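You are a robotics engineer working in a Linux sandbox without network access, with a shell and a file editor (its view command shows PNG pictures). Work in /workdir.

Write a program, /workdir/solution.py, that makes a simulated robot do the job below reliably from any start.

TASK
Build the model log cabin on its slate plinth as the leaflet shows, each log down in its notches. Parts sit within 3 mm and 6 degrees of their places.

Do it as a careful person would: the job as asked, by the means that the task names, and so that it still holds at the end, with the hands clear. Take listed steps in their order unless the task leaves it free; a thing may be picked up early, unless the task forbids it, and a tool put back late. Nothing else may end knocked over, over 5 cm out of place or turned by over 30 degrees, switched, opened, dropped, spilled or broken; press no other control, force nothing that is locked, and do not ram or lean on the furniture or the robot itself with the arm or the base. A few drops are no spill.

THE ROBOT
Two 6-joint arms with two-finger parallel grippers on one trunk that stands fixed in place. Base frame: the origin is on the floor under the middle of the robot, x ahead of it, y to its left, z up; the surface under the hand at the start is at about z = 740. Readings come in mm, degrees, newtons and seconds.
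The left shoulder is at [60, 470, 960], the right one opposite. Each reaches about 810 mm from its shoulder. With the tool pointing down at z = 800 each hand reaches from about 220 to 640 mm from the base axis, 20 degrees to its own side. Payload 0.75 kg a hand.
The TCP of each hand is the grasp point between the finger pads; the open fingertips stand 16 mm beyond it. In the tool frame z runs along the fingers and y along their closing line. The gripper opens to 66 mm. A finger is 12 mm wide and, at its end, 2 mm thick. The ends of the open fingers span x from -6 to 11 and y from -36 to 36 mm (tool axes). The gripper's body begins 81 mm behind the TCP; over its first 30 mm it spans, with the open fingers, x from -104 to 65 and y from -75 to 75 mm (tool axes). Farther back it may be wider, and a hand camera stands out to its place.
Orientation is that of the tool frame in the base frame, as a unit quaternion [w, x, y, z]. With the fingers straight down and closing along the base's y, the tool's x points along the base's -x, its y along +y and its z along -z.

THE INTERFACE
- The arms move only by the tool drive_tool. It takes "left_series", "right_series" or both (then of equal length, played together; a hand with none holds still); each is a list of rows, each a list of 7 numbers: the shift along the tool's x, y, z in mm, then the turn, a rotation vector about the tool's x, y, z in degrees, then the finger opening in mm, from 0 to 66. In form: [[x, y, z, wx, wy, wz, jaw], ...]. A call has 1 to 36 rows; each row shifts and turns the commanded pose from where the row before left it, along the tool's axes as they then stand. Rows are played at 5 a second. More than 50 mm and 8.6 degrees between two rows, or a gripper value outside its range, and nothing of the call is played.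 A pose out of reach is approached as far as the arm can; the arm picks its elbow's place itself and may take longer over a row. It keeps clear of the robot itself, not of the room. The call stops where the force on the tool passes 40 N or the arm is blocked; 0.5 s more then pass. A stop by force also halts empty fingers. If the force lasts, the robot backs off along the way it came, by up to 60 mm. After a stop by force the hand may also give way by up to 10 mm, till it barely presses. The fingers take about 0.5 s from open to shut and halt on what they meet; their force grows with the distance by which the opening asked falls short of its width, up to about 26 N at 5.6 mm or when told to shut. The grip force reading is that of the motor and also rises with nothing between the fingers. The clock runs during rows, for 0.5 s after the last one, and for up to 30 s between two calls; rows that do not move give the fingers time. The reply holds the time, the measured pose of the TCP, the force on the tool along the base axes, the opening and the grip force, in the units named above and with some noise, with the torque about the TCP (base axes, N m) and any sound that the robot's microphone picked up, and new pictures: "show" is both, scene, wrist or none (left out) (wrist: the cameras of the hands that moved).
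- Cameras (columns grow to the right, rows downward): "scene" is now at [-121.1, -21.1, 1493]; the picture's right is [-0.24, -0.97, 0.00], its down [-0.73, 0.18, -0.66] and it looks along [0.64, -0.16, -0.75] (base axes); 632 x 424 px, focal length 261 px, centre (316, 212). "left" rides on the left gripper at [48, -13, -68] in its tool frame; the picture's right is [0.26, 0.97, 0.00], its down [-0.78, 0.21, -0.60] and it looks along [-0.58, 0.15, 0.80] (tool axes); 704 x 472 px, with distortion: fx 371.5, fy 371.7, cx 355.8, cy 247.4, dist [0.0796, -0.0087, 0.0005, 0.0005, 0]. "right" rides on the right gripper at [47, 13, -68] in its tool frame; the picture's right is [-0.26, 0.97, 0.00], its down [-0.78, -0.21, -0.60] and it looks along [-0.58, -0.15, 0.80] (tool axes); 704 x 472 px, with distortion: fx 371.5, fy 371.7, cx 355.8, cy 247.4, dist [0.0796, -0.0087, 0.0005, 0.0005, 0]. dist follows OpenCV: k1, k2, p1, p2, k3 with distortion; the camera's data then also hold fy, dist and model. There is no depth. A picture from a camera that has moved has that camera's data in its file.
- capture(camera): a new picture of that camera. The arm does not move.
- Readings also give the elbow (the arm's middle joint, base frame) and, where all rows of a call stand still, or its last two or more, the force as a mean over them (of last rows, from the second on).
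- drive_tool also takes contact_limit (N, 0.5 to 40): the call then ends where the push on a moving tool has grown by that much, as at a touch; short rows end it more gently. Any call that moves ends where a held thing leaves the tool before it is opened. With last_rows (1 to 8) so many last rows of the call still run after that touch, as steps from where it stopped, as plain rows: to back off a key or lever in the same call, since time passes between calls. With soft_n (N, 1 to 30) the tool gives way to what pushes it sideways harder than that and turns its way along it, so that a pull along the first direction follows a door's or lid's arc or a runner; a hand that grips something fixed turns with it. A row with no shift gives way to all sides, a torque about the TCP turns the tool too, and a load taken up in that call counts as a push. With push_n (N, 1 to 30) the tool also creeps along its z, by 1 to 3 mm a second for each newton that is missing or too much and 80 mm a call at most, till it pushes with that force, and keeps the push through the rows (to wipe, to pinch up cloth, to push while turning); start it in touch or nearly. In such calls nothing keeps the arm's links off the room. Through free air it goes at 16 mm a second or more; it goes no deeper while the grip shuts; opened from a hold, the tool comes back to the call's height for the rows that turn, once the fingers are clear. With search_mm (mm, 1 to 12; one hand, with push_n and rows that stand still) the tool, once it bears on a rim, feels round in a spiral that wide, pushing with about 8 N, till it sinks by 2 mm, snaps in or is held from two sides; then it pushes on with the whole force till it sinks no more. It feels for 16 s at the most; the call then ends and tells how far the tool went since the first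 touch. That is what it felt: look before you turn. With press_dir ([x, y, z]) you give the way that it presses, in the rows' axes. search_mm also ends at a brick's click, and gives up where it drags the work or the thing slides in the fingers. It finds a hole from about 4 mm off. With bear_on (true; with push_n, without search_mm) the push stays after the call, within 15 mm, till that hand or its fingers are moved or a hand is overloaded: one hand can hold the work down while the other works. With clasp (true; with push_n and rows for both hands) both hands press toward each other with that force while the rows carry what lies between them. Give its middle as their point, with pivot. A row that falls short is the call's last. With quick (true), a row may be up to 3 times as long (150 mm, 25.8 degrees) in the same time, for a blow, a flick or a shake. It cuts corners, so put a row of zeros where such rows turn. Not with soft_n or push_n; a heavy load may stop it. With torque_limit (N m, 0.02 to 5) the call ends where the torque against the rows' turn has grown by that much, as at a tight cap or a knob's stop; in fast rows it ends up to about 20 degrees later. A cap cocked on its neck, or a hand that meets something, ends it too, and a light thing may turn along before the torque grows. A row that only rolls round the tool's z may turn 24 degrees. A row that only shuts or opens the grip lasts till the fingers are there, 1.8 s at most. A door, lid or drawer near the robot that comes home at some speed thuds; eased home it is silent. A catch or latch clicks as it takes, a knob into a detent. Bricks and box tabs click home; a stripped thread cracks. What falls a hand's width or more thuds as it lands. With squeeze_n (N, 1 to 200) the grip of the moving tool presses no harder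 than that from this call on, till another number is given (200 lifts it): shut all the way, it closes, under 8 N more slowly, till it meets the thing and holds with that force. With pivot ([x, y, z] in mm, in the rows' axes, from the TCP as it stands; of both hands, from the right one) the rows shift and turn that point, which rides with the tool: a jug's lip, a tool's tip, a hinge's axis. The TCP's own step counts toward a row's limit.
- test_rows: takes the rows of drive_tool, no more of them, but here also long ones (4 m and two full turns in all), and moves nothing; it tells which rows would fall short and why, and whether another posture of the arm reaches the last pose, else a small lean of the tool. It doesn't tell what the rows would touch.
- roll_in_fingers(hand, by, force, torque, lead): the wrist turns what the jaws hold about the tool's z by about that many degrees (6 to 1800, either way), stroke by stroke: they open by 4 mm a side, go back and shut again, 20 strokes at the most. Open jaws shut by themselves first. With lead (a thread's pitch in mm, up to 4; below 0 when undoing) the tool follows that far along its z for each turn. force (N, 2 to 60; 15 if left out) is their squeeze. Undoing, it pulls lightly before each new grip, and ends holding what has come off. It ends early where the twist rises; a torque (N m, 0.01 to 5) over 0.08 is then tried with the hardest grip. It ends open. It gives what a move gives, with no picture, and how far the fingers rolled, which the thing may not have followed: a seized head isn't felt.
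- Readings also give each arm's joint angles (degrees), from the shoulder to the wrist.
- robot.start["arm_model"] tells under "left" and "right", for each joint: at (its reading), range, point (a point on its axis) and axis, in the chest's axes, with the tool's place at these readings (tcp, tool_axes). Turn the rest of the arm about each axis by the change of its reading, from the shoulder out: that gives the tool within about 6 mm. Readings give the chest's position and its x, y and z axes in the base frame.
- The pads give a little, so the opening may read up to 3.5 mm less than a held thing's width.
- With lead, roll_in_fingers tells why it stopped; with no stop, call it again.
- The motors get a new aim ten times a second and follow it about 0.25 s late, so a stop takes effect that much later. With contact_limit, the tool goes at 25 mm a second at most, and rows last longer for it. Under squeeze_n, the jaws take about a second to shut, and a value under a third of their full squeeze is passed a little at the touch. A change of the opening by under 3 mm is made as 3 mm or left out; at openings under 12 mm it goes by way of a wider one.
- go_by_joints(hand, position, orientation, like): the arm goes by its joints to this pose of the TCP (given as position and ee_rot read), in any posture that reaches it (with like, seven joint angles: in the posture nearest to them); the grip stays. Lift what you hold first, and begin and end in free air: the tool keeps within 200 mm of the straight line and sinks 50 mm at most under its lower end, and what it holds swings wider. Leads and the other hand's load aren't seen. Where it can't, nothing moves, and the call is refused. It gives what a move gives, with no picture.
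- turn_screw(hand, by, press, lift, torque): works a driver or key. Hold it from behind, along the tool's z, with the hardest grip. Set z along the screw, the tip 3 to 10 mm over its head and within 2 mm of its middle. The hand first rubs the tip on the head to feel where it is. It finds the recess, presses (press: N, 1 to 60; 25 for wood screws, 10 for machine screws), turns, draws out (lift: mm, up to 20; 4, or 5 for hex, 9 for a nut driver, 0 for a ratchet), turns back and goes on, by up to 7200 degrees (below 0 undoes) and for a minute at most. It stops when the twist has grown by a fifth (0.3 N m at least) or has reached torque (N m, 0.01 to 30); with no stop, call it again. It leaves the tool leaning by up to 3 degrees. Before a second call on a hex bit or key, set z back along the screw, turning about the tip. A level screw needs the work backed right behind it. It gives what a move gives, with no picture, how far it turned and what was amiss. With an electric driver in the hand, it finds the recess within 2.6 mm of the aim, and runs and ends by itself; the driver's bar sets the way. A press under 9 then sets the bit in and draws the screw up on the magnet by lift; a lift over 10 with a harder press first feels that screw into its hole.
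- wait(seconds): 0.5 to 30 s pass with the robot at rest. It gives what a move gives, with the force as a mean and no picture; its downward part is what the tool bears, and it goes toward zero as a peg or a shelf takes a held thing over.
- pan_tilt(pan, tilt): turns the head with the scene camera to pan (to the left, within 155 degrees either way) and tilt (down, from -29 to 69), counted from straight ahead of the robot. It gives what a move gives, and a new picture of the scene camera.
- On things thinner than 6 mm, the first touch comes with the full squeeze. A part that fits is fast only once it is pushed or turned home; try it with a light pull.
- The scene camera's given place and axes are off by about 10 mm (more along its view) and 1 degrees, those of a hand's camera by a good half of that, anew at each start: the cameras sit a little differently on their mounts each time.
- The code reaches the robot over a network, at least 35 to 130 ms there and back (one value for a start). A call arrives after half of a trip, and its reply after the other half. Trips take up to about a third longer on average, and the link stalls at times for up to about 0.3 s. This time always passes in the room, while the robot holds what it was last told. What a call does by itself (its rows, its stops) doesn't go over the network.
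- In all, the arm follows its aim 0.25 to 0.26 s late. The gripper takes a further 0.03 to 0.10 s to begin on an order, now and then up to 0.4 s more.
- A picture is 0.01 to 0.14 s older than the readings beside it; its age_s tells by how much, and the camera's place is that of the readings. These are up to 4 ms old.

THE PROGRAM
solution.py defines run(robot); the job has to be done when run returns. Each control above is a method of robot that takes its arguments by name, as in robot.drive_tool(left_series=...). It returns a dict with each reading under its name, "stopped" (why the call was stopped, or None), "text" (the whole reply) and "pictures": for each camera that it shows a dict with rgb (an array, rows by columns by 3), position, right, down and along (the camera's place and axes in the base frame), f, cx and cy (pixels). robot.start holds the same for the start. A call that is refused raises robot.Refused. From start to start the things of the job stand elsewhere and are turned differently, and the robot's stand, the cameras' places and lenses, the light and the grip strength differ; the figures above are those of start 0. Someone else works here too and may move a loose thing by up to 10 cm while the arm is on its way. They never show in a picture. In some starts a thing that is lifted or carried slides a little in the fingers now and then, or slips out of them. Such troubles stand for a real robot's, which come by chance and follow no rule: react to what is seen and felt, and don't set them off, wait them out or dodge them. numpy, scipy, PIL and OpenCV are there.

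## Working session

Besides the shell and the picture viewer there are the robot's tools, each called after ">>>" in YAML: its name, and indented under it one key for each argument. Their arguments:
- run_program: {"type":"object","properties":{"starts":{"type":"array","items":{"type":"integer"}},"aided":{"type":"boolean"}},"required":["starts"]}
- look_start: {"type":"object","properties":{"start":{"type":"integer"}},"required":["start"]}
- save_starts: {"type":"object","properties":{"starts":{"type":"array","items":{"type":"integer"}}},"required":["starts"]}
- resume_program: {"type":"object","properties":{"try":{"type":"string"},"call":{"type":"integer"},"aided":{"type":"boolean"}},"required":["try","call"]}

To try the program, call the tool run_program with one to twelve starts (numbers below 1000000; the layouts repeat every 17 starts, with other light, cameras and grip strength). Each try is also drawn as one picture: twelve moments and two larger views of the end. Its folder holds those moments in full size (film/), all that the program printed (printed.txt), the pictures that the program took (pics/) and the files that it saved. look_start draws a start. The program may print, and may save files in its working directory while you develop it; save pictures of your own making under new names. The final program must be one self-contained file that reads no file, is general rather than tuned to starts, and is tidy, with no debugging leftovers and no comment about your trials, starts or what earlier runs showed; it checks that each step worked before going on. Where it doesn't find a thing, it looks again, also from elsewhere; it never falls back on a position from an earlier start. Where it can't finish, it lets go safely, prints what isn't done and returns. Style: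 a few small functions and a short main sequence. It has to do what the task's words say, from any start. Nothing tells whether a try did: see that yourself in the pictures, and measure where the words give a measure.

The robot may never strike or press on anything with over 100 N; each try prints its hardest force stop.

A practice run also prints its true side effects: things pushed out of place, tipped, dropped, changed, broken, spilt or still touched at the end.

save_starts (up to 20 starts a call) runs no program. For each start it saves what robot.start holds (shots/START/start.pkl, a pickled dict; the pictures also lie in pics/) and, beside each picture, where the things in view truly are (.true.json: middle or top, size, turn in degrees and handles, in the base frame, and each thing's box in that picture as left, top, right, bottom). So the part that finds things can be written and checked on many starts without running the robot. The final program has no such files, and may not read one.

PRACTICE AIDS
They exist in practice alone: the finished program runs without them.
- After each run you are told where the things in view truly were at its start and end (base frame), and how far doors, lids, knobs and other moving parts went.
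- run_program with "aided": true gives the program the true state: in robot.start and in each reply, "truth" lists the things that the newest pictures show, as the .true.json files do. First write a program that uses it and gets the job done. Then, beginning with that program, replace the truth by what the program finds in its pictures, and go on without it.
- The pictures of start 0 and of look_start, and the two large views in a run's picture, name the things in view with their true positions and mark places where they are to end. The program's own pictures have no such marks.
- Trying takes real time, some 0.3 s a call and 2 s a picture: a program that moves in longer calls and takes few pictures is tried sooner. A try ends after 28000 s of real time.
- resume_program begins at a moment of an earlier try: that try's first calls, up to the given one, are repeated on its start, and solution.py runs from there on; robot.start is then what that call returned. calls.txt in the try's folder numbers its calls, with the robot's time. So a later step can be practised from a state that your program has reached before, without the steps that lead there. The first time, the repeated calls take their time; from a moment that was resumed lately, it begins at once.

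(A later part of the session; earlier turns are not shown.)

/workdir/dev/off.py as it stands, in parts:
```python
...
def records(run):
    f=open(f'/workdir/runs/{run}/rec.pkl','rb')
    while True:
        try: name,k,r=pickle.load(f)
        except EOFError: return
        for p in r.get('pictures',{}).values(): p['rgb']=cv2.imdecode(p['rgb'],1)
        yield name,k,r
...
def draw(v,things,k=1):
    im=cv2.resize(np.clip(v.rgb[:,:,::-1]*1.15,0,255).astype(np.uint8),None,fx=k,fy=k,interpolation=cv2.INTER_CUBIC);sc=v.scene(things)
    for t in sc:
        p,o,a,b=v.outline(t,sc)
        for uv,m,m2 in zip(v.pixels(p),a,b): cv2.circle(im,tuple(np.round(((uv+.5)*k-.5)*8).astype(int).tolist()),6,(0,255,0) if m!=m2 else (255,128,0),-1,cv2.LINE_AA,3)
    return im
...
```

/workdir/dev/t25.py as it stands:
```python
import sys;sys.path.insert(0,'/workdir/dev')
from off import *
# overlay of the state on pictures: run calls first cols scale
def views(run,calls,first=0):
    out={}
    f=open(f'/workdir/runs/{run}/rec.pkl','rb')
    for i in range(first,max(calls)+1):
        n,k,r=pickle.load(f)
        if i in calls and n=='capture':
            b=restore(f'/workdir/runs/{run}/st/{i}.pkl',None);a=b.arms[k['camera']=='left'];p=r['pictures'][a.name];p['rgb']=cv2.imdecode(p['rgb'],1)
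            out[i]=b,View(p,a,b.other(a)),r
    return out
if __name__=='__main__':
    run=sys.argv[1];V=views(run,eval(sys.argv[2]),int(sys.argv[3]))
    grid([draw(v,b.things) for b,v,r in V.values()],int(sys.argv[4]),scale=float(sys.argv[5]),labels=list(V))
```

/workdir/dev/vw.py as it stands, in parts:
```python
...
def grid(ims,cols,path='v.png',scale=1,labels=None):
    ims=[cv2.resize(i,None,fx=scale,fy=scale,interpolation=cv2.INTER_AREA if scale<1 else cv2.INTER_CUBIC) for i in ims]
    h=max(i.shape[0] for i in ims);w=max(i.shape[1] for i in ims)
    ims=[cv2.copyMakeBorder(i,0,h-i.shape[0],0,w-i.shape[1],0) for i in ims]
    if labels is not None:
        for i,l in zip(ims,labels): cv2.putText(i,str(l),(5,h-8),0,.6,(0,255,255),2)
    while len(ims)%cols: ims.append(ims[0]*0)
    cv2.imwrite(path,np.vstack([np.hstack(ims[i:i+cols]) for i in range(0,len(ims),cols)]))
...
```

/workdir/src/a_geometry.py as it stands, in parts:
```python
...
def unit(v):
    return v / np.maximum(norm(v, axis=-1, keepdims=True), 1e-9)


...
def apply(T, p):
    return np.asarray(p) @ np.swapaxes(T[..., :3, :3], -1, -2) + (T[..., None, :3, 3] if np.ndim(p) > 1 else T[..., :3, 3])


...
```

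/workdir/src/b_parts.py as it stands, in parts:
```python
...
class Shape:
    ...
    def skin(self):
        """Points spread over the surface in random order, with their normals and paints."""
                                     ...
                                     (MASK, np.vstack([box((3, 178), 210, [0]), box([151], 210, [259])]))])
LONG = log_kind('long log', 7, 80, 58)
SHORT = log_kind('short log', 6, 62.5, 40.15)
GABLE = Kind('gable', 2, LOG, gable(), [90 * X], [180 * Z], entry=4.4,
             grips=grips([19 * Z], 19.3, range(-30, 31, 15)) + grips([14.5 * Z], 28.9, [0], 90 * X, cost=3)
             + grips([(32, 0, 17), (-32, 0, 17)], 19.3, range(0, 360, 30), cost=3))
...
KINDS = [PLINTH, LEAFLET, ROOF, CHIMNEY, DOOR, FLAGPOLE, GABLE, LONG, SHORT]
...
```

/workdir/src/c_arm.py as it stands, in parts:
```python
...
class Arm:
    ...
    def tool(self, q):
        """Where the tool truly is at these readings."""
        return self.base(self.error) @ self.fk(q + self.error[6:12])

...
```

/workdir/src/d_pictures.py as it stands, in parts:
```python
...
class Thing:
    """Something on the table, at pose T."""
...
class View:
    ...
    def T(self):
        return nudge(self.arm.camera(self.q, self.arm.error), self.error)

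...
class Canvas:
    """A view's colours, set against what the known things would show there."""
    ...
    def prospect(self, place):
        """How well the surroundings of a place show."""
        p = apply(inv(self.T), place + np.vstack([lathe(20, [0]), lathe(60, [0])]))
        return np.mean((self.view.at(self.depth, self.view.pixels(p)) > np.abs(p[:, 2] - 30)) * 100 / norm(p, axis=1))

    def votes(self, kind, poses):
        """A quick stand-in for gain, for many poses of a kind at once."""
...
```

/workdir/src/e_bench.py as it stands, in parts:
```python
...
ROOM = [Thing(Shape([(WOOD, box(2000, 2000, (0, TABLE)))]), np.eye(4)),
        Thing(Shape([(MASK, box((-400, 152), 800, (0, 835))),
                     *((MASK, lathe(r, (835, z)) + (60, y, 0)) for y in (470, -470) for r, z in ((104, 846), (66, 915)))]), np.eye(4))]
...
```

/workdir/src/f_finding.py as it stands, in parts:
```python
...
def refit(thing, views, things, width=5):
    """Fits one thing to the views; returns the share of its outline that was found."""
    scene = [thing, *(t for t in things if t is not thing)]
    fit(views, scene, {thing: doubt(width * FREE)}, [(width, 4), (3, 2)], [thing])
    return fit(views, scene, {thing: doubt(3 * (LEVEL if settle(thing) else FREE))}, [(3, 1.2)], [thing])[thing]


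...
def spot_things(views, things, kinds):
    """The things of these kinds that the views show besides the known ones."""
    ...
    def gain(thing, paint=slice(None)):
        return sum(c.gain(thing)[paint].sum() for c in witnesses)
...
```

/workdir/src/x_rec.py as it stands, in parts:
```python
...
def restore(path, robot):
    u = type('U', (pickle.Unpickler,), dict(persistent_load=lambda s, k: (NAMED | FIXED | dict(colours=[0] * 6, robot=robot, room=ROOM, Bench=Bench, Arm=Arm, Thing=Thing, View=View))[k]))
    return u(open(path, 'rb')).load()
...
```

```bash
cd /workdir/runs; grep -v "creep\|explain\|slack\|sink\|sides\|survey\|gap\|watch\|cabin\|seen\|aim:\|hold" 018_start4/out.txt | sed 's/  */ /g' | cut -c1-170; grep -A22 "STEP 8" 018_start4/out.txt | grep -v "creep\|slack" | head; grep "hold\|cabin\|watch" 018_start4/out.txt | tail -7; grep -B12 STRAIGHT 018_start2/out.txt | cut -c1-130 | tail -9; grep "survey" 018_start1/out.txt | sed 's/long log/L/g;s/short log/S/g' | cut -c1-420 | head -4
```

```text
bearings [('right', 13), ('right', 4), ('right', 13), ('right', 10), ('left', 31), ('left', 33), ('left', 20), ('left', 21)]
STEP 0 short log call 101 time 268.5 cpu 72 11:58:11
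plan right short log [ 386.63 -436.87 758.65] cost 1.1 grip 4 jaw 36 [ 6.83 31.62 115.89 -1.12 31.16 -84.97] [-0. 0. -1.]
 SUNK 0.5 caught 0 [ 0.11 -0.33 0. 0.23 0.03 -0.04]
INSPECT 0 short log 0.76 0.80 [-0.36 0.49 -0.1 -0.04 -0.02 0.34] off 0.6 rise -0.1 call 164
STEP 1 short log call 165 time 377.1 cpu 79 11:59:59
plan right short log [ 439.19 -436.64 758.65] cost 1.1 grip 5 jaw 36 [ 5.94 37.65 103.81 -1.12 37.21 -85.86] [ 0. 0. -1.]
 SUNK 0.3 caught 0 [ 0.81 0.7 0. -0.08 -0.09 0.09]
INSPECT 0 short log 0.76 0.80 [-0.27 0.35 0.06 -0.02 -0.33 0.46] off 0.4 rise 0.1 call 228
INSPECT 1 short log 0.76 0.80 [ 0.46 -1.17 0.13 0.14 -0.19 0.13] off 1.3 rise 0.3 call 228
STEP 2 long log call 229 time 458.4 cpu 84 12:01:34
plan right long log [272.13 193.84 758.65] cost 6.9 grip 80 jaw 36 [ 69.49 69.97 43.49 13.76 37.35 -29.27] [ 0.02 0.5 -0.87]
 SUNK 0.1 caught 0 [-0.38 -0.13 0. -0.13 -0.12 -0.2 ]
INSPECT 2 long log 0.75 0.80 [ 0.13 0.41 0.06 0.03 -0.01 0.21] off 0.4 rise 0.1 call 290
STEP 3 long log call 291 time 548.3 cpu 92 12:03:21
plan right long log [397.54 66.15 758.65] cost 8.0 grip 49 jaw 36 [ 70.75 73.52 36.22 -32.96 63.11 84.04] [ 0.5 -0.02 -0.87]
 SUNK -0.5 caught 0 [ 0.11 0.01 0. 0.1 -0.27 0.17]
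INSPECT 2 long log 0.76 0.81 [ 0.33 0.55 0.19 -0.05 0.1 0.25] off 0.7 rise 0.3 call 357
INSPECT 3 long log 0.80 0.81 [ 0.24 0.27 0.14 0.16 0.12 -0.2 ] off 0.4 rise 0.3 call 357
STEP 4 gable call 358 time 640.1 cpu 98 12:04:58
plan right gable [ 334.7 -591.03 749.3 ] cost 0.9 grip 4 jaw 35 [-24.62 26.81 121.7 -1.28 30.13 63.61] [-0. -0. -1.]
plan right gable [ 332.97 -593.31 745.23] cost 0.9 grip 4 jaw 35 [-22.95 28.66 119.8 -6.37 32.76 69.15] [-0.06 -0.03 -1. ]
 SUNK -0.5 caught 0 [ 0.29 0.88 0. 0.2 -0.1 -0.15]
INSPECT 4 gable 0.79 0.81 [ 0.91 -0.24 0.36 0.02 -0.07 0.22] off 1.0 rise 0.4 call 427
STEP 5 gable call 428 time 726.4 cpu 101 12:06:23
plan right gable [ 282.54 -591.17 749.3 ] cost 1.0 grip 5 jaw 35 [-29.71 21.55 131.49 -1.34 25.59 58.65] [-0. -0. -1.]
plan right gable [ 281.29 -593.23 745.28] cost 0.9 grip 5 jaw 35 [-27.85 23.26 130.12 -6.87 27.15 65. ] [-0.05 -0.03 -1. ]
 SUNK 0.1 caught 0 [-0.53 -0.76 0. -0.66 -0.17 -0.26]
INSPECT 4 gable 0.79 0.81 [ 0.64 -0.08 0.26 0.01 0.12 0.44] off 0.7 rise 0.3 call 493
INSPECT 5 gable 0.76 0.81 [-0.65 0.97 0.17 0.02 -0.15 0.43] off 1.2 rise 0.2 call 493
STEP 6 long log call 494 time 812.0 cpu 103 12:07:50
plan right long log [324.1 191.69 758.65] cost 10.1 grip 80 jaw 36 [ 64.59 75.25 32.73 15.35 43.89 -33.81] [ 0.02 0.5 -0.87]
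 SUNK 2.5 caught 2 [-0.53 -0.25 0. -0.34 0.12 0.17]
INSPECT 6 long log 0.78 0.80 [ 0.17 0.23 0.19 -0.24 -0.02 0.36] off 0.3 rise 0.3 call 559
STEP 7 roof call 560 time 899.4 cpu 107 12:09:32
plan right roof [ 505.04 -612.54 745.37] cost 1.1 grip 4 jaw 27 [-19.35 46.11 76.56 2.68 57.83 -30.75] [-0.01 0.07 -1. ]
 SUNK 1.7 caught 0 [-0.26 -1.09 0. -0.4 -0.07 0.28]
INSPECT 7 roof 0.78 0.82 [-0.69 -0.24 1.85 -0.06 0.04 0.46] off 2.0 rise 2.0 call 634
STEP 8 chimney call 635 time 989.0 cpu 109 12:11:06
plan right chimney [263.63 -63.62 740. ] cost 0.9 grip 12 jaw 42 [64.25 45.08 82.39 -0.91 51.15 28.39] [-0. -0. -1.]
TROUBLE the plinth is not where it was call 667
STEP 8 chimney call 673 time 1034.4 cpu 110 12:11:54
TROUBLE the plinth is not where it was call 677
STEP 8 chimney call 635 time 989.0 cpu 109 12:11:06
plan right chimney [263.63 -63.62 740.  ] cost 0.9 grip 12 jaw 42 [64.25 45.08 82.39 -0.91 51.15 28.39] [-0. -0. -1.]
  seen 0.81 [ 0.51 -0.22  0.   -0.   -0.    0.41] call 638
  gap 24.8 26.0
--
STEP 8 chimney call 673 time 1034.4 cpu 110 12:11:54
  watch [-49.27  60.4   49.28 -63.16  38.04  84.48] [ 22.33 228.35   6.07]
TROUBLE the plinth is not where it was call 677
  watch [ -82.72   66.97   44.17   69.24   46.02 -119.72] [  61.61 -217.37  -13.69]
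  cabin 0.79 [0. 0. 0. 0. 0. 0.] [ 0.33 -0.54  0.03  0.07 -0.18  0.05]
  hold 0.66 0.66 [ 0.01 -0.31 -0.03  0.01  0.25 -0.32] call 595
  cabin 0.75 [-0.13 -0.    0.07  0.    0.03  0.01] [ 1.41 -1.58  1.36  0.12  0.38  0.42]
  hold 0.73 0.73 [ 0.26 -0.02  0.26 -0.02 -0.23 -0.34] call 614
  watch [-49.22  61.3   48.84 -63.35  37.97  84.69] [ 21.97 228.3    5.68]
  watch [-49.27  60.4   49.28 -63.16  38.04  84.48] [ 22.33 228.35   6.07]
    slack [ 0. -1. -0.] [ 0.09 -1.76 -0.55  0.09 -0.06 -0.14] [ 456.17 -274.31  788.22]
    slack [ 0. -1. -0.] [ 0.11 -1.91 -0.53  0.15  0.1   0.06] [ 457.07 -274.    789.19]
    creep 0.0 -> -6.8 owed 0.0 [-1.22 -0.92  0.    0.15  0.08 -0.06]
    creep 0.0 -> -6.8 owed 0.0 [-1.22 -0.92  0.    0.15  0.08 -0.06]
    creep 0.0 -> -8.7 owed 0.0 [-1.95 -1.17  0.   -0.07  0.31 -0.1 ]
    creep 0.0 -> -10.3 owed 0.0 [-1.48 -0.65  0.   -0.01  0.32  0.38]
    creep 0.0 -> -10.3 owed 0.0 [-1.48 -0.65  0.   -0.01  0.32  0.38]
    creep 0.0 -> -10.0 owed 0.3 [-0.06  0.84  0.    0.34  0.08  0.32]
  STRAIGHTENED [-0.14  0.83  4.98  0.33  0.11 -0.32]
survey plinth 0.81 | leaflet 0.74 | roof 0.76 | chimney 0.78 | door 0.74 | door holder 0.00 | flagpole 0.72 | pole holder 0.00 | S 0.73 | L 0.79 | L 0.78 | L 0.78 | L 0.78 | L 0.79 | S 0.76 | L 0.76 | gable 0.75 | S 0.80 | S 0.56 | S 0.77 | S 0.79 | S 0.78 | S 0.79
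survey plinth 0.81 | leaflet 0.74 | roof 0.76 | chimney 0.77 | door 0.74 | flagpole 0.72 | L 0.79 | L 0.78 | L 0.78 | L 0.78 | L 0.79 | L 0.77 | gable 0.76 | door holder 0.00 | pole holder 0.00 | L 0.78 | S 0.76 | S 0.77 | S 0.80 | S 0.56 | S 0.78 | S 0.79 | S 0.78
survey plinth 0.81 | leaflet 0.73 | roof 0.76 | chimney 0.77 | door 0.75 | flagpole 0.72 | L 0.79 | L 0.78 | L 0.77 | L 0.76 | L 0.79 | L 0.77 | gable 0.71 | L 0.77 | door holder 0.00 | pole holder 0.00 | S 0.77 | gable 0.66 | S 0.76 | S 0.80 | S 0.78 | S 0.78 | S 0.78
survey plinth 0.81 | leaflet 0.73 | roof 0.76 | chimney 0.77 | door 0.75 | flagpole 0.72 | L 0.79 | L 0.78 | L 0.77 | L 0.76 | L 0.79 | L 0.77 | gable 0.71 | L 0.77 | S 0.77 | S 0.76 | S 0.80 | S 0.78 | S 0.78 | S 0.79 | door holder 0.00 | pole holder 0.00 | gable 0.66
```

View /workdir/runs/018_start2/film.png

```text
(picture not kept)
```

```bash
cd /workdir/dev; export OMP_NUM_THREADS=1 OPENBLAS_NUM_THREADS=1; grep -n capture ../runs/018_start4/calls.txt | grep left | tail -22 | cut -c1-50 | awk '{printf "%s ", $0}'; echo; python - <<'E'
import sys;sys.path.insert(0,'/workdir/dev')
from t25 import *
L=[i for i,(n,k,r) in enumerate(records('018_start4')) if n=='capture' and k['camera']=='left' and i>101]
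print(L)
L=[L[i] for i in (0,1,4,5)]+L[-8:]
V=views('018_start4',L)
grid([draw(v,b.things) for b,v,r in V.values()],4,scale=.7,labels=list(V))
E
```

```text
[129, 147, 191, 209, 254, 271, 321, 340, 389, 408, 457, 476, 522, 541, 594, 613, 666, 676]
```

View /workdir/dev/v.png

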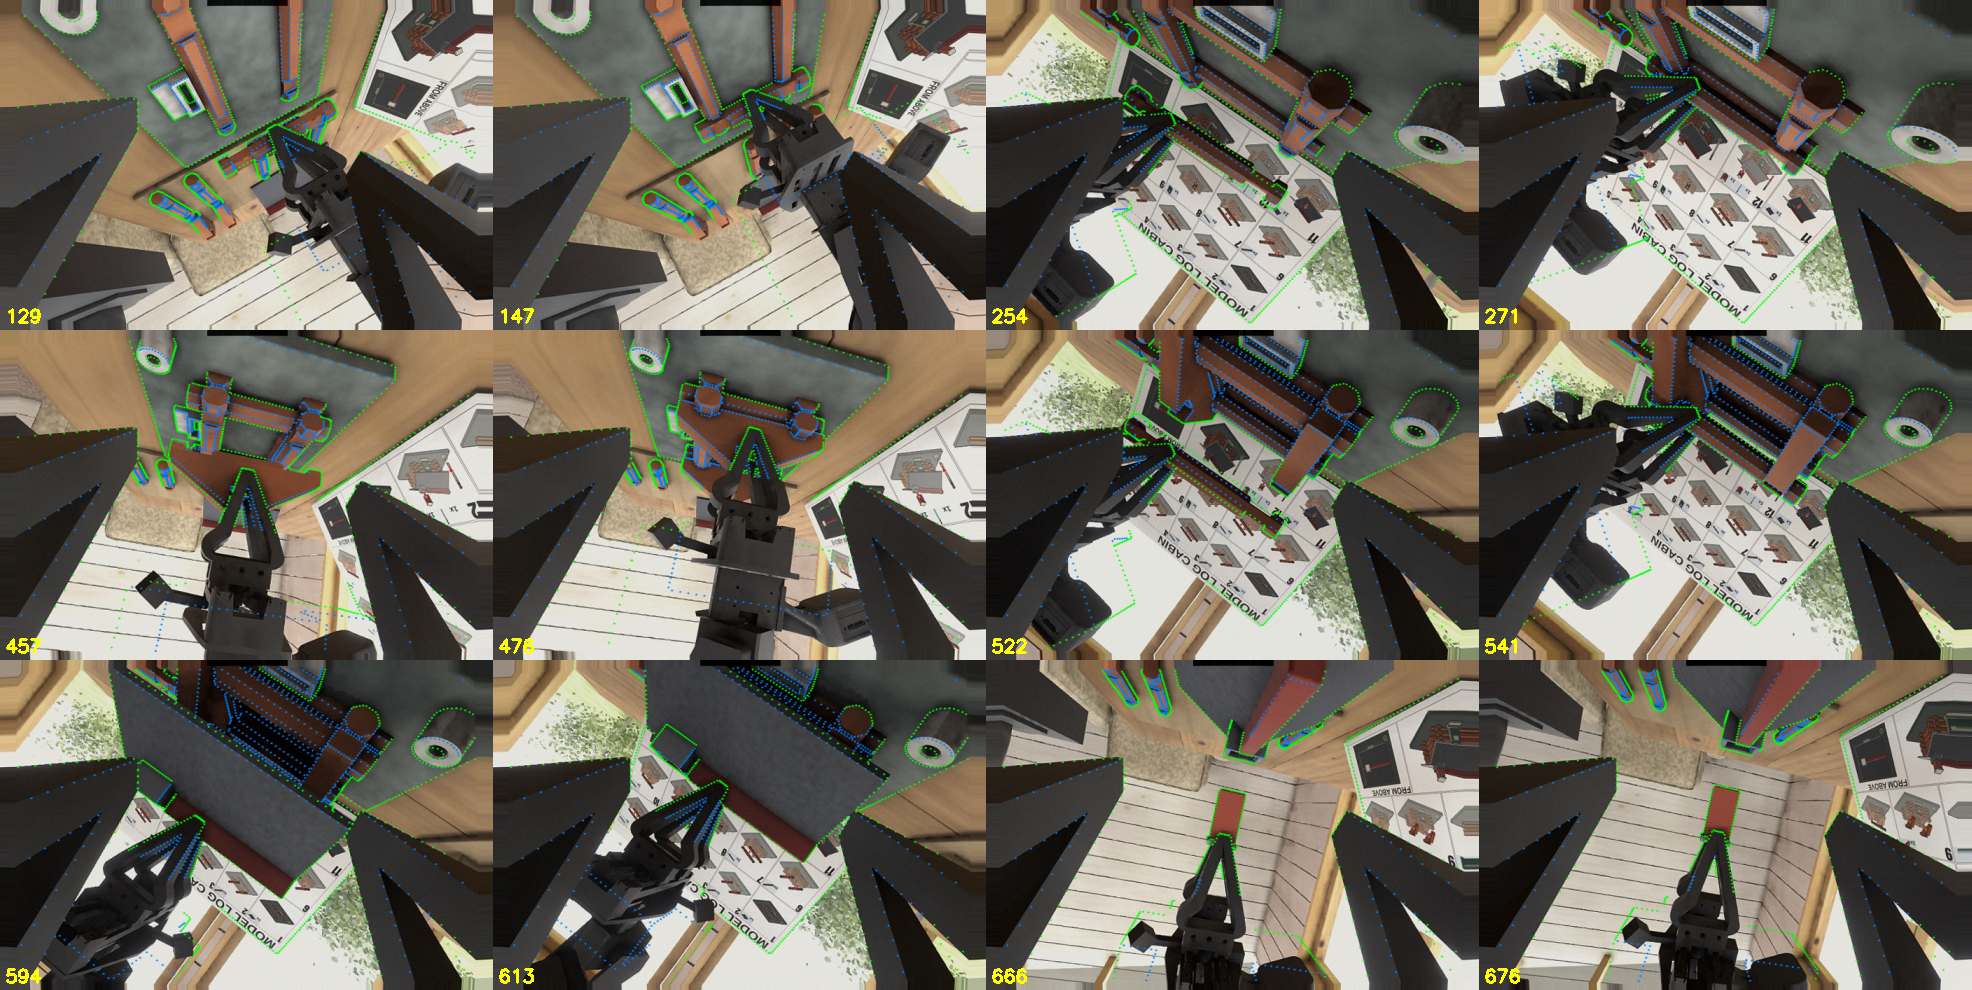

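```bash
cd /workdir/runs; python - <<'E'
import re,numpy as np,glob
for f in ['018_start2','018_start4','018_start1','018_start5']:
    cur=[]
    for l in open(f+'/out.txt'):
        if l.startswith('STEP'): name=l.split('call')[0][5:]
        if l.startswith('    sink'):
            a=float(l.split()[3]);o=np.array(re.search(r'\[(.*?)\]',l)[1].split(),float);F=eval('['+l.split('[')[-1]);cur.append('%.1f:%.1f/%.0f'%(a,np.hypot(*o[:2]),F[2]))
        if 'SUNK' in l: print(name,' '.join(cur[-11:] if 'log' in name or 'gable' in name or 'roof' in name else cur[2:]));cur=[]
E
awk '/STEP 3/,/STEP 4/' 018_start2/out.txt | grep "slack\|creep" | cut -c1-110 | sed 's/  */ /g' | head -36
```

```text
0 short log  10.6:1.2/2 8.3:0.8/0 7.4:0.6/2 5.8:0.7/2 3.9:1.2/2 2.6:0.9/2 0.8:1.1/2 0.6:1.4/2 0.2:1.4/2 0.2:1.3/4
1 short log  9.4:0.3/2 7.7:0.8/2 5.2:1.6/2 4.6:0.0/2 3.0:1.1/2 3.0:1.5/3 1.2:0.7/1 0.4:0.8/3 0.2:0.8/4
2 long log  9.8:0.5/3 7.6:0.4/2 6.4:0.4/2 4.9:0.5/1 2.7:1.4/3 2.0:1.4/4 0.0:0.3/3 -0.2:0.4/6 -0.2:0.6/8
3 long log  8.1:2.1/2 7.3:0.7/2 5.5:0.5/3 3.3:1.2/2 2.2:0.8/2 0.5:1.2/2 0.6:1.3/2 0.1:1.5/5 -0.1:2.1/4
4 gable  9.5:0.9/1 7.4:1.1/2 5.4:1.1/2 4.4:1.0/2 2.3:0.6/3 1.3:0.3/2 0.4:0.3/4 0.1:0.4/7 0.0:0.4/10
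5 gable  9.5:1.3/2 8.2:1.1/1 5.5:1.1/2 4.2:0.9/2 3.8:0.7/2 3.1:0.6/1 1.3:1.0/2 0.2:0.9/4 0.1:0.2/4
6 long log  9.9:0.3/0 9.1:0.5/3 8.7:0.7/2 8.0:0.7/4 6.1:0.6/2 4.9:0.8/3 2.7:1.5/2 0.8:1.1/3 0.4:0.9/4 0.3:0.6/7
7 roof  10.9:1.0/2 9.8:0.2/2 8.7:1.3/2 8.3:1.3/2 6.5:1.6/0 5.1:1.6/1 3.1:0.4/1 2.6:0.9/2 2.2:0.8/1 1.4:1.1/4 1.4:0.9/3
8 chimney  13.4:0.5/1 11.7:1.3/2 11.3:1.1/2 11.3:1.1/2 10.9:1.0/6 10.8:1.0/6 9.0:0.6/2 7.6:0.7/2 7.5:0.7/2 7.5:0.7/2 6.8:0.9/2 6.4:1.0/3 6.4:1.0/2 4.4:1.0/3 4.0:0.7/2 3.3:0.4/3 2.0:0.7/3 1.0:0.5/4 1.0:0.5/5
9 flagpole  22.0:0.9/2 21.0:0.8/1 20.5:0.8/2 19.6:0.8/2 18.2:0.8/2 16.1:1.0/2 13.7:1.0/1 13.5:0.7/3 12.1:0.7/2 11.0:0.5/2 9.9:0.6/2 8.9:0.9/4 6.8:1.0/2 5.5:1.2/2 5.2:0.7/2 4.7:0.7/3 3.7:0.6/2 2.3:1.2/2 2.0:1.3/2
0 short log  10.0:0.6/2 7.7:1.0/3 5.9:0.6/2 4.4:1.2/2 2.1:1.7/2 2.1:0.4/2 0.6:0.4/3 0.5:0.3/6
1 short log  9.7:0.4/2 9.2:0.3/2 7.0:0.4/2 4.8:0.5/2 4.0:0.4/2 2.3:0.5/2 0.4:1.1/2 0.4:1.1/4 0.3:1.1/5
2 long log  8.3:2.5/2 7.2:0.6/1 4.9:0.7/3 2.7:1.2/3 2.4:1.2/3 0.2:1.2/3 0.1:0.3/5 0.1:0.4/5
3 long log  9.5:0.4/2 9.1:0.5/3 8.0:0.4/4 6.7:0.3/4 5.0:0.3/4 3.7:0.2/4 2.4:0.4/3 0.4:0.5/5 -0.5:0.4/6 -0.5:0.1/9
4 gable  9.7:0.5/2 8.1:0.7/2 6.7:0.4/2 5.0:0.4/2 3.9:0.4/2 2.6:0.4/3 1.8:0.4/2 -0.1:1.0/3 -0.5:1.0/6 -0.5:0.9/6
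5 gable  10.9:0.5/2 9.5:0.8/2 6.9:0.9/1 5.4:1.1/2 4.9:0.8/1 3.3:0.3/2 1.5:0.6/1 0.4:1.0/2 0.1:0.5/4 0.1:0.9/4
6 long log  9.2:0.8/2 8.5:1.1/2 6.3:0.6/3 4.5:0.2/2 3.5:0.2/2 2.8:0.3/3 2.4:0.7/3 2.4:0.7/4 2.5:0.6/6 2.5:0.6/6
7 roof  12.3:0.6/2 10.8:0.9/1 8.8:0.9/1 7.7:0.7/0 6.7:0.2/1 5.0:0.4/0 3.4:1.0/1 2.4:0.9/0 2.0:1.1/2 1.7:1.1/7
0 door  14.0:0.6/2 11.8:0.5/2 10.9:0.5/2 10.2:0.8/4 10.0:1.0/6 10.0:1.1/7 10.0:1.1/6 9.0:0.4/3 8.2:1.1/3 7.2:0.6/4 5.6:0.5/2 5.0:0.6/2 4.0:0.8/3 3.2:0.7/3 2.3:0.5/4 1.4:0.5/4 1.3:0.4/6
1 flagpole  21.4:1.0/1 19.1:1.7/2 18.2:0.3/3 17.2:0.2/3 16.5:0.9/3 15.3:0.3/3 13.3:0.4/3 12.0:0.5/2 9.4:0.4/3 8.4:0.4/3 7.3:0.1/1 6.3:0.5/2 4.4:0.7/3 3.9:0.9/2 1.9:0.7/3 1.5:1.0/7 1.5:1.3/6
0 door  13.4:0.7/1 11.8:0.7/2 10.6:1.5/2 10.0:0.9/6 8.0:1.1/3 6.0:1.1/1 4.1:1.3/2 2.8:0.7/2 2.2:0.0/2 1.9:0.0/6 1.9:0.1/8
1 flagpole  21.9:0.7/2 21.0:1.2/2 19.7:1.4/2 17.9:0.3/2 16.7:0.5/2 15.4:0.5/3 14.0:0.1/2 12.8:0.1/2 11.5:0.3/2 10.0:0.5/2 8.5:0.4/3 7.2:0.5/2 5.7:0.3/3 4.5:0.5/2 1.9:0.4/2 1.2:0.7/3 1.6:1.4/6
 slack [ 0. 1. -0.] [-0.15 -0.56 -0.89 0.36 -0.15 -0.34] [317.22 74.83 826.34]
 creep 13.8 -> 25.2 owed 0.0 [ 0.3 1.27 0.35 0.46 -0.05 0.17]
 creep 8.8 -> 16.0 owed 0.0 [-0.79 0.59 0.13 0.31 0.12 0.19]
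 creep 8.0 -> 8.2 owed 0.2 [-1.09 1.78 0.44 0.32 0.1 0.25]
 creep 8.0 -> -0.5 owed 0.0 [-0.04 0.73 0.19 -0.13 -0.26 -0.07]
 creep 6.8 -> 13.1 owed 0.4 [-0.3 1.48 0.38 -0.13 -0.27 -0.08]
 creep 4.6 -> 7.7 owed 0.0 [-1.41 0.28 0.03 -0.13 -0.26 -0.07]
 creep 3.0 -> 5.3 owed 0.6 [-1.92 0. -0.06 -0.13 -0.26 -0.07]
 creep 3.0 -> 3.0 owed 1.3 [-1.14 0.01 -0.03 -0.13 -0.26 -0.08]
 creep 3.0 -> -0.4 owed 0.9 [ 0.07 0.37 0.1 -0.13 -0.24 -0.24]
 slack [ 0. -1. -0.] [ 0.13 -1.32 -0.64 0.16 0.2 -0.15] [320.84 94.38 770.15]
 slack [ 0. -1. -0.] [ 0.13 -1.61 -0.51 0.17 -0.26 -0.19] [320.36 93.55 770.19]
 slack [ 0. -1. -0.] [ 0.14 -1.89 -0.27 0.16 -0.49 -0.04] [320.57 93.94 771.19]
 slack [ 0. -1. -0.] [ 0.13 -2.09 -0.4 0.2 0.04 -0.03] [321.25 95.07 771.54]
 slack [ 0. -1. -0.] [ 0.1 -2.3 -0.61 0.23 0.59 -0.29] [321.53 95.9 771.3 ]
 slack [ 0. -1. -0.] [ 0.15 -2.27 -0.65 0.11 0.47 -0.03] [321.93 96.11 774.09]
 creep 3.0 -> 1.2 owed 0.0 [-0.69 -1.67 0. -0.39 0.3 -0.19]
 creep 1.2 -> -0.2 owed 0.0 [-0.5 -1.37 0. -0.39 0.3 -0.19]
 creep 25.0 -> 21.6 owed 5.2 [ 1.08 2.07 0. 0.42 -0.22 -0.06]
 creep 21.6 -> 0.8 owed 5.9 [-0.2 -0.42 0. 0.43 -0.17 -0.16]
 slack [-0. 1. 0.] [ 0.22 -0.36 -0.86 -0.09 0.52 0.17] [ 454.92 -277.36 824.45]
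 creep 8.8 -> 15.6 owed 0.0 [ 0.85 2.79 0. 0.25 -0.3 -0.16]
 creep 5.5 -> 12.3 owed 2.2 [-0.68 -0.08 0. -0.09 0.2 0.02]
 creep 4.3 -> 6.6 owed 0.8 [-0.76 -0.74 0. 0.03 0.33 0.15]
 creep 3.0 -> 3.4 owed 0.6 [-0.35 -0.61 0. 0.14 0.22 0.16]
 creep 3.0 -> 1.1 owed 1.3 [-0.7 -0.82 0. 0.13 0.09 0.15]
 creep 1.1 -> 0.9 owed 2.2 [-1.59 -1.27 0. -0.07 0.46 0.12]
 creep 0.9 -> 0.2 owed 2.4 [-1.04 -0.95 0. -0.06 0.58 0.12]
 creep 0.2 -> -1.9 owed 0.6 [ 1.21 0.43 0. 0.32 -0.14 0.41]
 slack [ 0. -1. -0.] [ 0.15 -1.34 -0.56 0.14 0.56 -0.08] [ 457.56 -273.49 787.75]
 slack [ 0. -1. -0.] [ 0.13 -1.58 -0.6 0.16 0.58 -0.11] [ 457.36 -273.49 787.75]
 slack [ 0. -1. -0.] [ 0.09 -1.76 -0.55 0.09 -0.06 -0.14] [ 456.17 -274.31 788.22]
 slack [ 0. -1. -0.] [ 0.11 -1.91 -0.53 0.15 0.1 0.06] [ 457.07 -274. 789.19]
 creep 0.0 -> -6.8 owed 0.0 [-1.22 -0.92 0. 0.15 0.08 -0.06]
 creep 0.0 -> -6.8 owed 0.0 [-1.22 -0.92 0. 0.15 0.08 -0.06]
 creep 0.0 -> -8.7 owed 0.0 [-1.95 -1.17 0. -0.07 0.31 -0.1 ]
```

```bash
cd /workdir/runs; grep "explain\|survey" 018_start1/out.txt | sed 's/long log/L/g;s/short log/S/g;s/  */ /g' | awk '/survey/{print "--- survey", gsub(/\|/,"|")+1; next} /-6[0-9][0-9]\. /' | cut -c1-260 | head -50; echo; grep "explain\|survey" 018_start4/out.txt | sed 's/long log/L/g;s/short log/S/g;s/  */ /g' | grep survey | cut -c60-420
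```

```text
 explain | roof 5990/580 0.73 [ 468. -603. 749.] [-0. 0. 1.]
 explain | gable 916/916 0.72 [ 335. -616. 749.] [0. 0. 1.] | L 914/914 0.71 [ 335. -633. 765.] [-0.08 -0.26 0.96] | S 911/911 0.71 [ 334. -615. 764.] [-0.09 -0.19 0.98]
 explain | gable 394/394 0.34 [ 292. -618. 756.] [-0.07 0.99 0.1 ] | L 389/389 0.47 [ 279. -635. 767.] [ 0.04 -0.02 1. ] | S 460/460 0.55 [ 279. -618. 762.] [0.15 0.09 0.98]
--- survey 23
 explain | gable 390/390 0.35 [ 292. -618. 755.] [-0.06 1. 0.07] | L 380/380 0.47 [ 279. -635. 768.] [-0.04 -0.05 1. ] | S 471/471 0.57 [ 278. -618. 760.] [ 0.13 -0.08 0.99]
--- survey 23
 explain | gable 1388/1388 0.65 [ 283. -618. 749.] [0. 0. 1.] | L 1506/1506 0.50 [ 277. -513. 762.] [ 0.05 -0.06 1. ] | S 1112/1112 0.48 [ 278. -523. 762.] [ 0.08 -0.05 1. ]
--- survey 23
 explain | gable 1394/1394 0.66 [ 283. -618. 749.] [ 0. -0. 1.] | gable 987/987 0.38 [ 292. -617. 756.] [-0.04 1. 0.07] | L 782/782 0.39 [ 278. -635. 764.] [-0.06 -0.07 1. ] | S 1030/1030 0.46 [ 278. -618. 760.] [0.09 0.02 1. ]
--- survey 23
 explain | gable 1898/1898 0.66 [ 283. -618. 749.] [ 0. -0. 1.] | gable 1409/1409 0.38 [ 292. -617. 756.] [-0.04 1. 0.05] | L 1062/1062 0.35 [ 276. -638. 753.] [0.07 0.04 1. ] | S 1387/1387 0.44 [ 277. -619. 756.] [ 0.06 -0.01 1. ]
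--- survey 23
 explain | gable 1897/1897 0.66 [ 283. -618. 749.] [ 0. -0. 1.] | gable 1410/1410 0.38 [ 293. -617. 756.] [-0.04 1. 0.05] | L 1200/1200 0.37 [ 274. -636. 743.] [ 0.22 -0.01 0.98] | S 1389/1389 0.44 [ 277. -619. 756.] [ 0.06 -0. 1. ]
--- survey 23
 explain | gable 2299/2299 0.69 [ 283. -617. 749.] [ 0. -0. 1.] | gable 1794/1794 0.41 [ 292. -617. 755.] [-0.01 1. 0.01] | L 1199/1199 0.34 [ 277. -599. 758.] [-0.04 -0.43 0.9 ] | S 1641/1641 0.38 [ 277. -618. 755.] [0.04 0.03 1. ]
--- survey 23

0 | door 0.73 | door holder 0.00 | flagpole 0.72 | pole holder 0.00 | L 0.78 | L 0.79 | S 0.78 | S 0.74 | L 0.62 | gable 0.77 | L 0.79 | L 0.79 | L 0.79 | L 0.78 | S 0.79 | S 0.80 | S 0.80 | S 0.78 | gable 0.68
0 | door 0.73 | flagpole 0.72 | L 0.78 | L 0.79 | S 0.78 | S 0.74 | gable 0.77 | L 0.79 | L 0.79 | L 0.78 | L 0.78 | S 0.79 | S 0.80 | S 0.80 | S 0.78 | door holder 0.00 | pole holder 0.00 | L 0.60 | gable 0.70
0 | door 0.74 | flagpole 0.73 | L 0.77 | L 0.78 | S 0.77 | S 0.73 | gable 0.73 | L 0.78 | L 0.78 | L 0.78 | L 0.79 | S 0.79 | S 0.80 | S 0.80 | S 0.78 | gable 0.70 | door holder 0.00 | pole holder 0.00 | S 0.80
0 | door 0.74 | flagpole 0.73 | L 0.77 | L 0.78 | gable 0.73 | L 0.78 | L 0.78 | L 0.78 | L 0.78 | gable 0.70 | door holder 0.00 | pole holder 0.00 | L 0.79 | S 0.77 | S 0.79 | S 0.79 | S 0.80 | S 0.80 | S 0.80
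```

```bash
cd /workdir/dev; export OMP_NUM_THREADS=1 OPENBLAS_NUM_THREADS=1; cat > t29.py <<'E'
import sys;sys.path.insert(0,'/workdir/dev')
from t25 import *
V=views('018_start1',range(8,64));b=V[max(V)][0];vs=[]
for i,(_,v,r) in list(V.items())[:-1]:
    v.arm=b.arms[v.arm.name=='left'];d=v.arm.tool(v.q)@inv(v.tool);v.tool=d@v.tool
    for f in v.fingers:f.T=d@f.T
    vs.append(v)
things=[t for t in restore('/workdir/runs/018_start1/bench_189.pkl',None).things]
g=[t for t in things if t.kind is GABLE][-1];things.remove(g);print(g.T[:3,3])
cs=[Canvas(v,things+ROOM[1:]) for v in vs];w=sorted(cs,key=lambda c:-c.prospect(g.middle))[:7]
print([int(c.gain(g).sum()) for c in w],refit(g,[c.view for c in w],things))
for k in range(3): spot_things(vs,things,KINDS)
grid([draw(c.view,things+[g]) for c in w[:6]],3,scale=.9)
E
python t29.py | cut -c1-250
```

```text
[ 283.18 -617.32  749.3 ]
[325, 112, 73, 63, 0, 0, 0] 0.6438468345205887
  explain | gable 383/383 0.34 [ 292. -618.  755.] [-0.07  0.99  0.12] | long log 406/406 0.45 [ 278. -636.  761.] [ 0.05 -0.02  1.  ] | short log 469/469 0.55 [ 278. -619.  759.] [ 0.14 -0.03  0.99]
  explain | gable 391/391 0.35 [ 292. -618.  755.] [-0.05  0.99  0.1 ] | long log 407/407 0.45 [ 278. -636.  760.] [ 0.07 -0.02  1.  ] | short log 466/466 0.55 [ 278. -618.  760.] [0.14 0.03 0.99]
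  explain | long log 398/398 0.46 [ 278. -636.  763.] [ 0.04 -0.03  1.  ] | short log 466/466 0.55 [ 278. -618.  760.] [0.14 0.06 0.99]
```

View /workdir/dev/v.png

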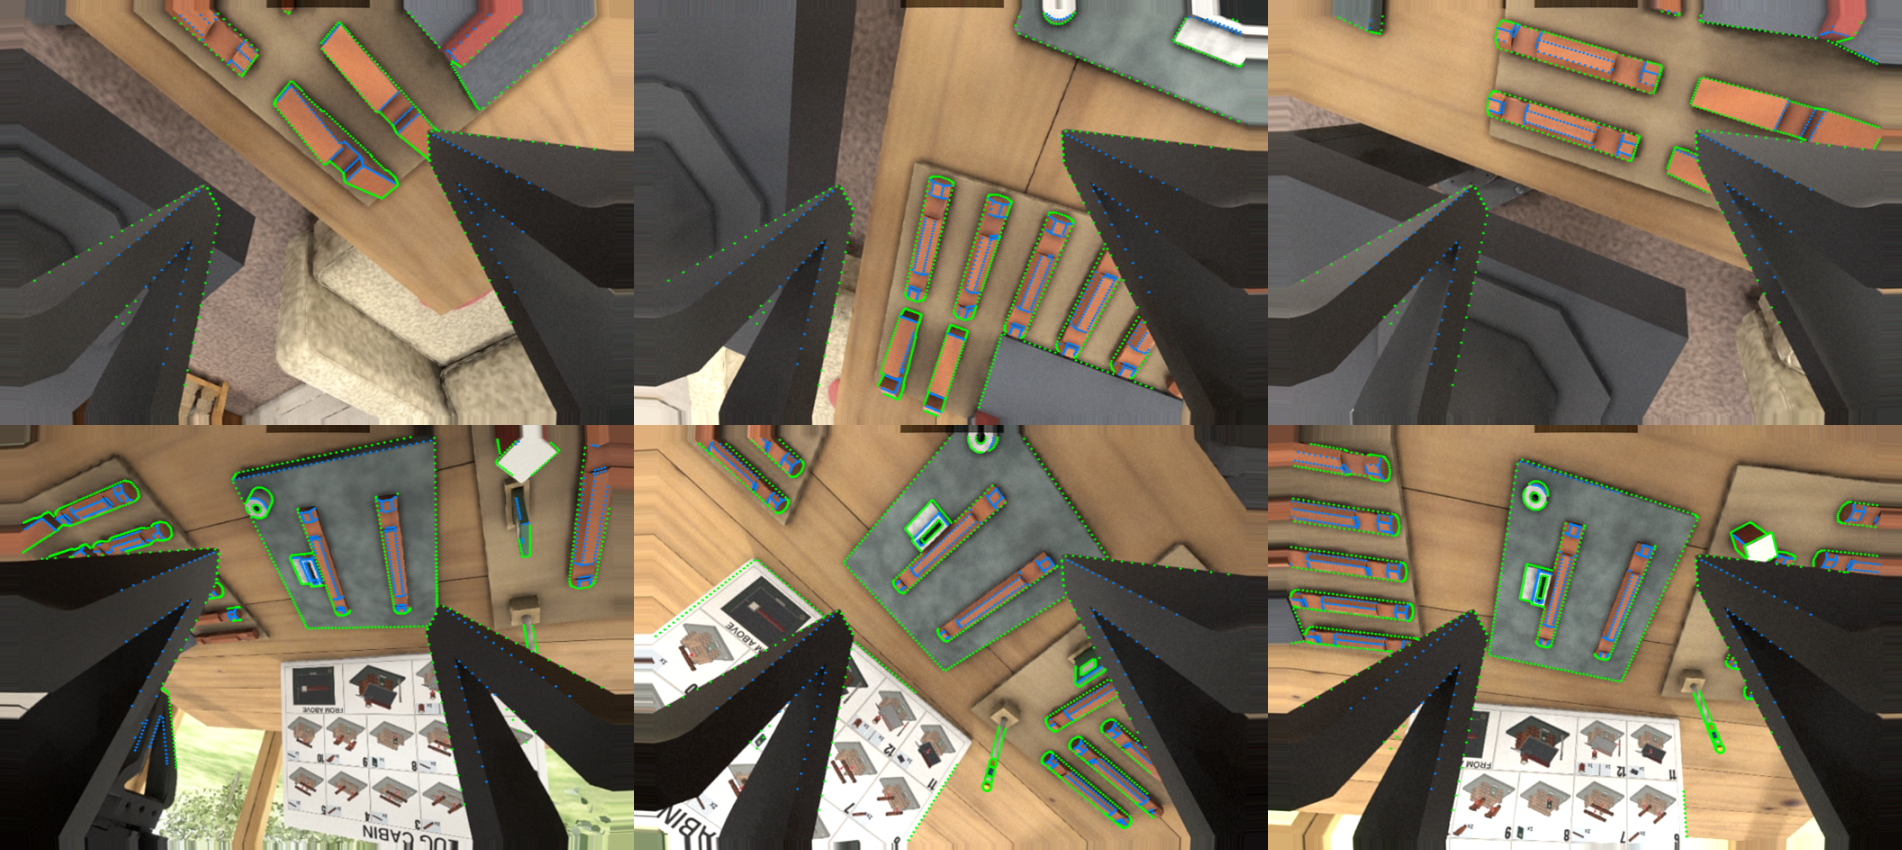

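```bash
cd /workdir/dev; export OMP_NUM_THREADS=1 OPENBLAS_NUM_THREADS=1; sed -i '/^grid/d;/^for k in range(3)/d' t29.py; cat >> t29.py <<'E'
G=S.guess
def guess(eye,ray,w,kind,rest):
    T=G(eye,ray,w,kind,rest)
    if kind is GABLE: print(T[:3,3],T[:3,0],sum(c.votes(kind,np.array([T,g.T])) for c in w),sum(c.gain(Thing(kind,T)).sum() for c in w),(unit(apply(g.T, kind.skin[0][:60]) - eye) @ unit(ray)).max())
    return T
S.guess=guess
for k in range(3): spot_things(vs,things,KINDS)
E
python t29.py | cut -c1-250 | grep -v explain
```

```text
[ 283.18 -617.32  749.3 ]
[325, 112, 73, 63, 0, 0, 0] 0.6438468345205887
[ 277.3  -589.21  739.63] [ 0.07 -1.   -0.  ] [53.25 47.13] 183.0 0.9999851812549726
[ 291.62 -617.85  759.34] [ 0.03 -1.   -0.04] [28.26 47.13] 363.0 0.9999851812549726
[ 277.58 -589.25  740.52] [ 0.07 -1.   -0.  ] [53.53 47.13] 196.0 0.9996006072252335
[ 291.8  -627.72  749.69] [ 0.06 -1.   -0.01] [25.9  47.13] 347.0 0.9996006072252335
[ 276.15 -587.86  739.54] [ 0.07 -1.   -0.  ] [54.68 47.13] 215.0 0.9999812391168971
[ 289.75 -614.14  749.76] [-0.05 -0.99  0.11] [26.36 47.13] 261.0 0.9999812391168971
```

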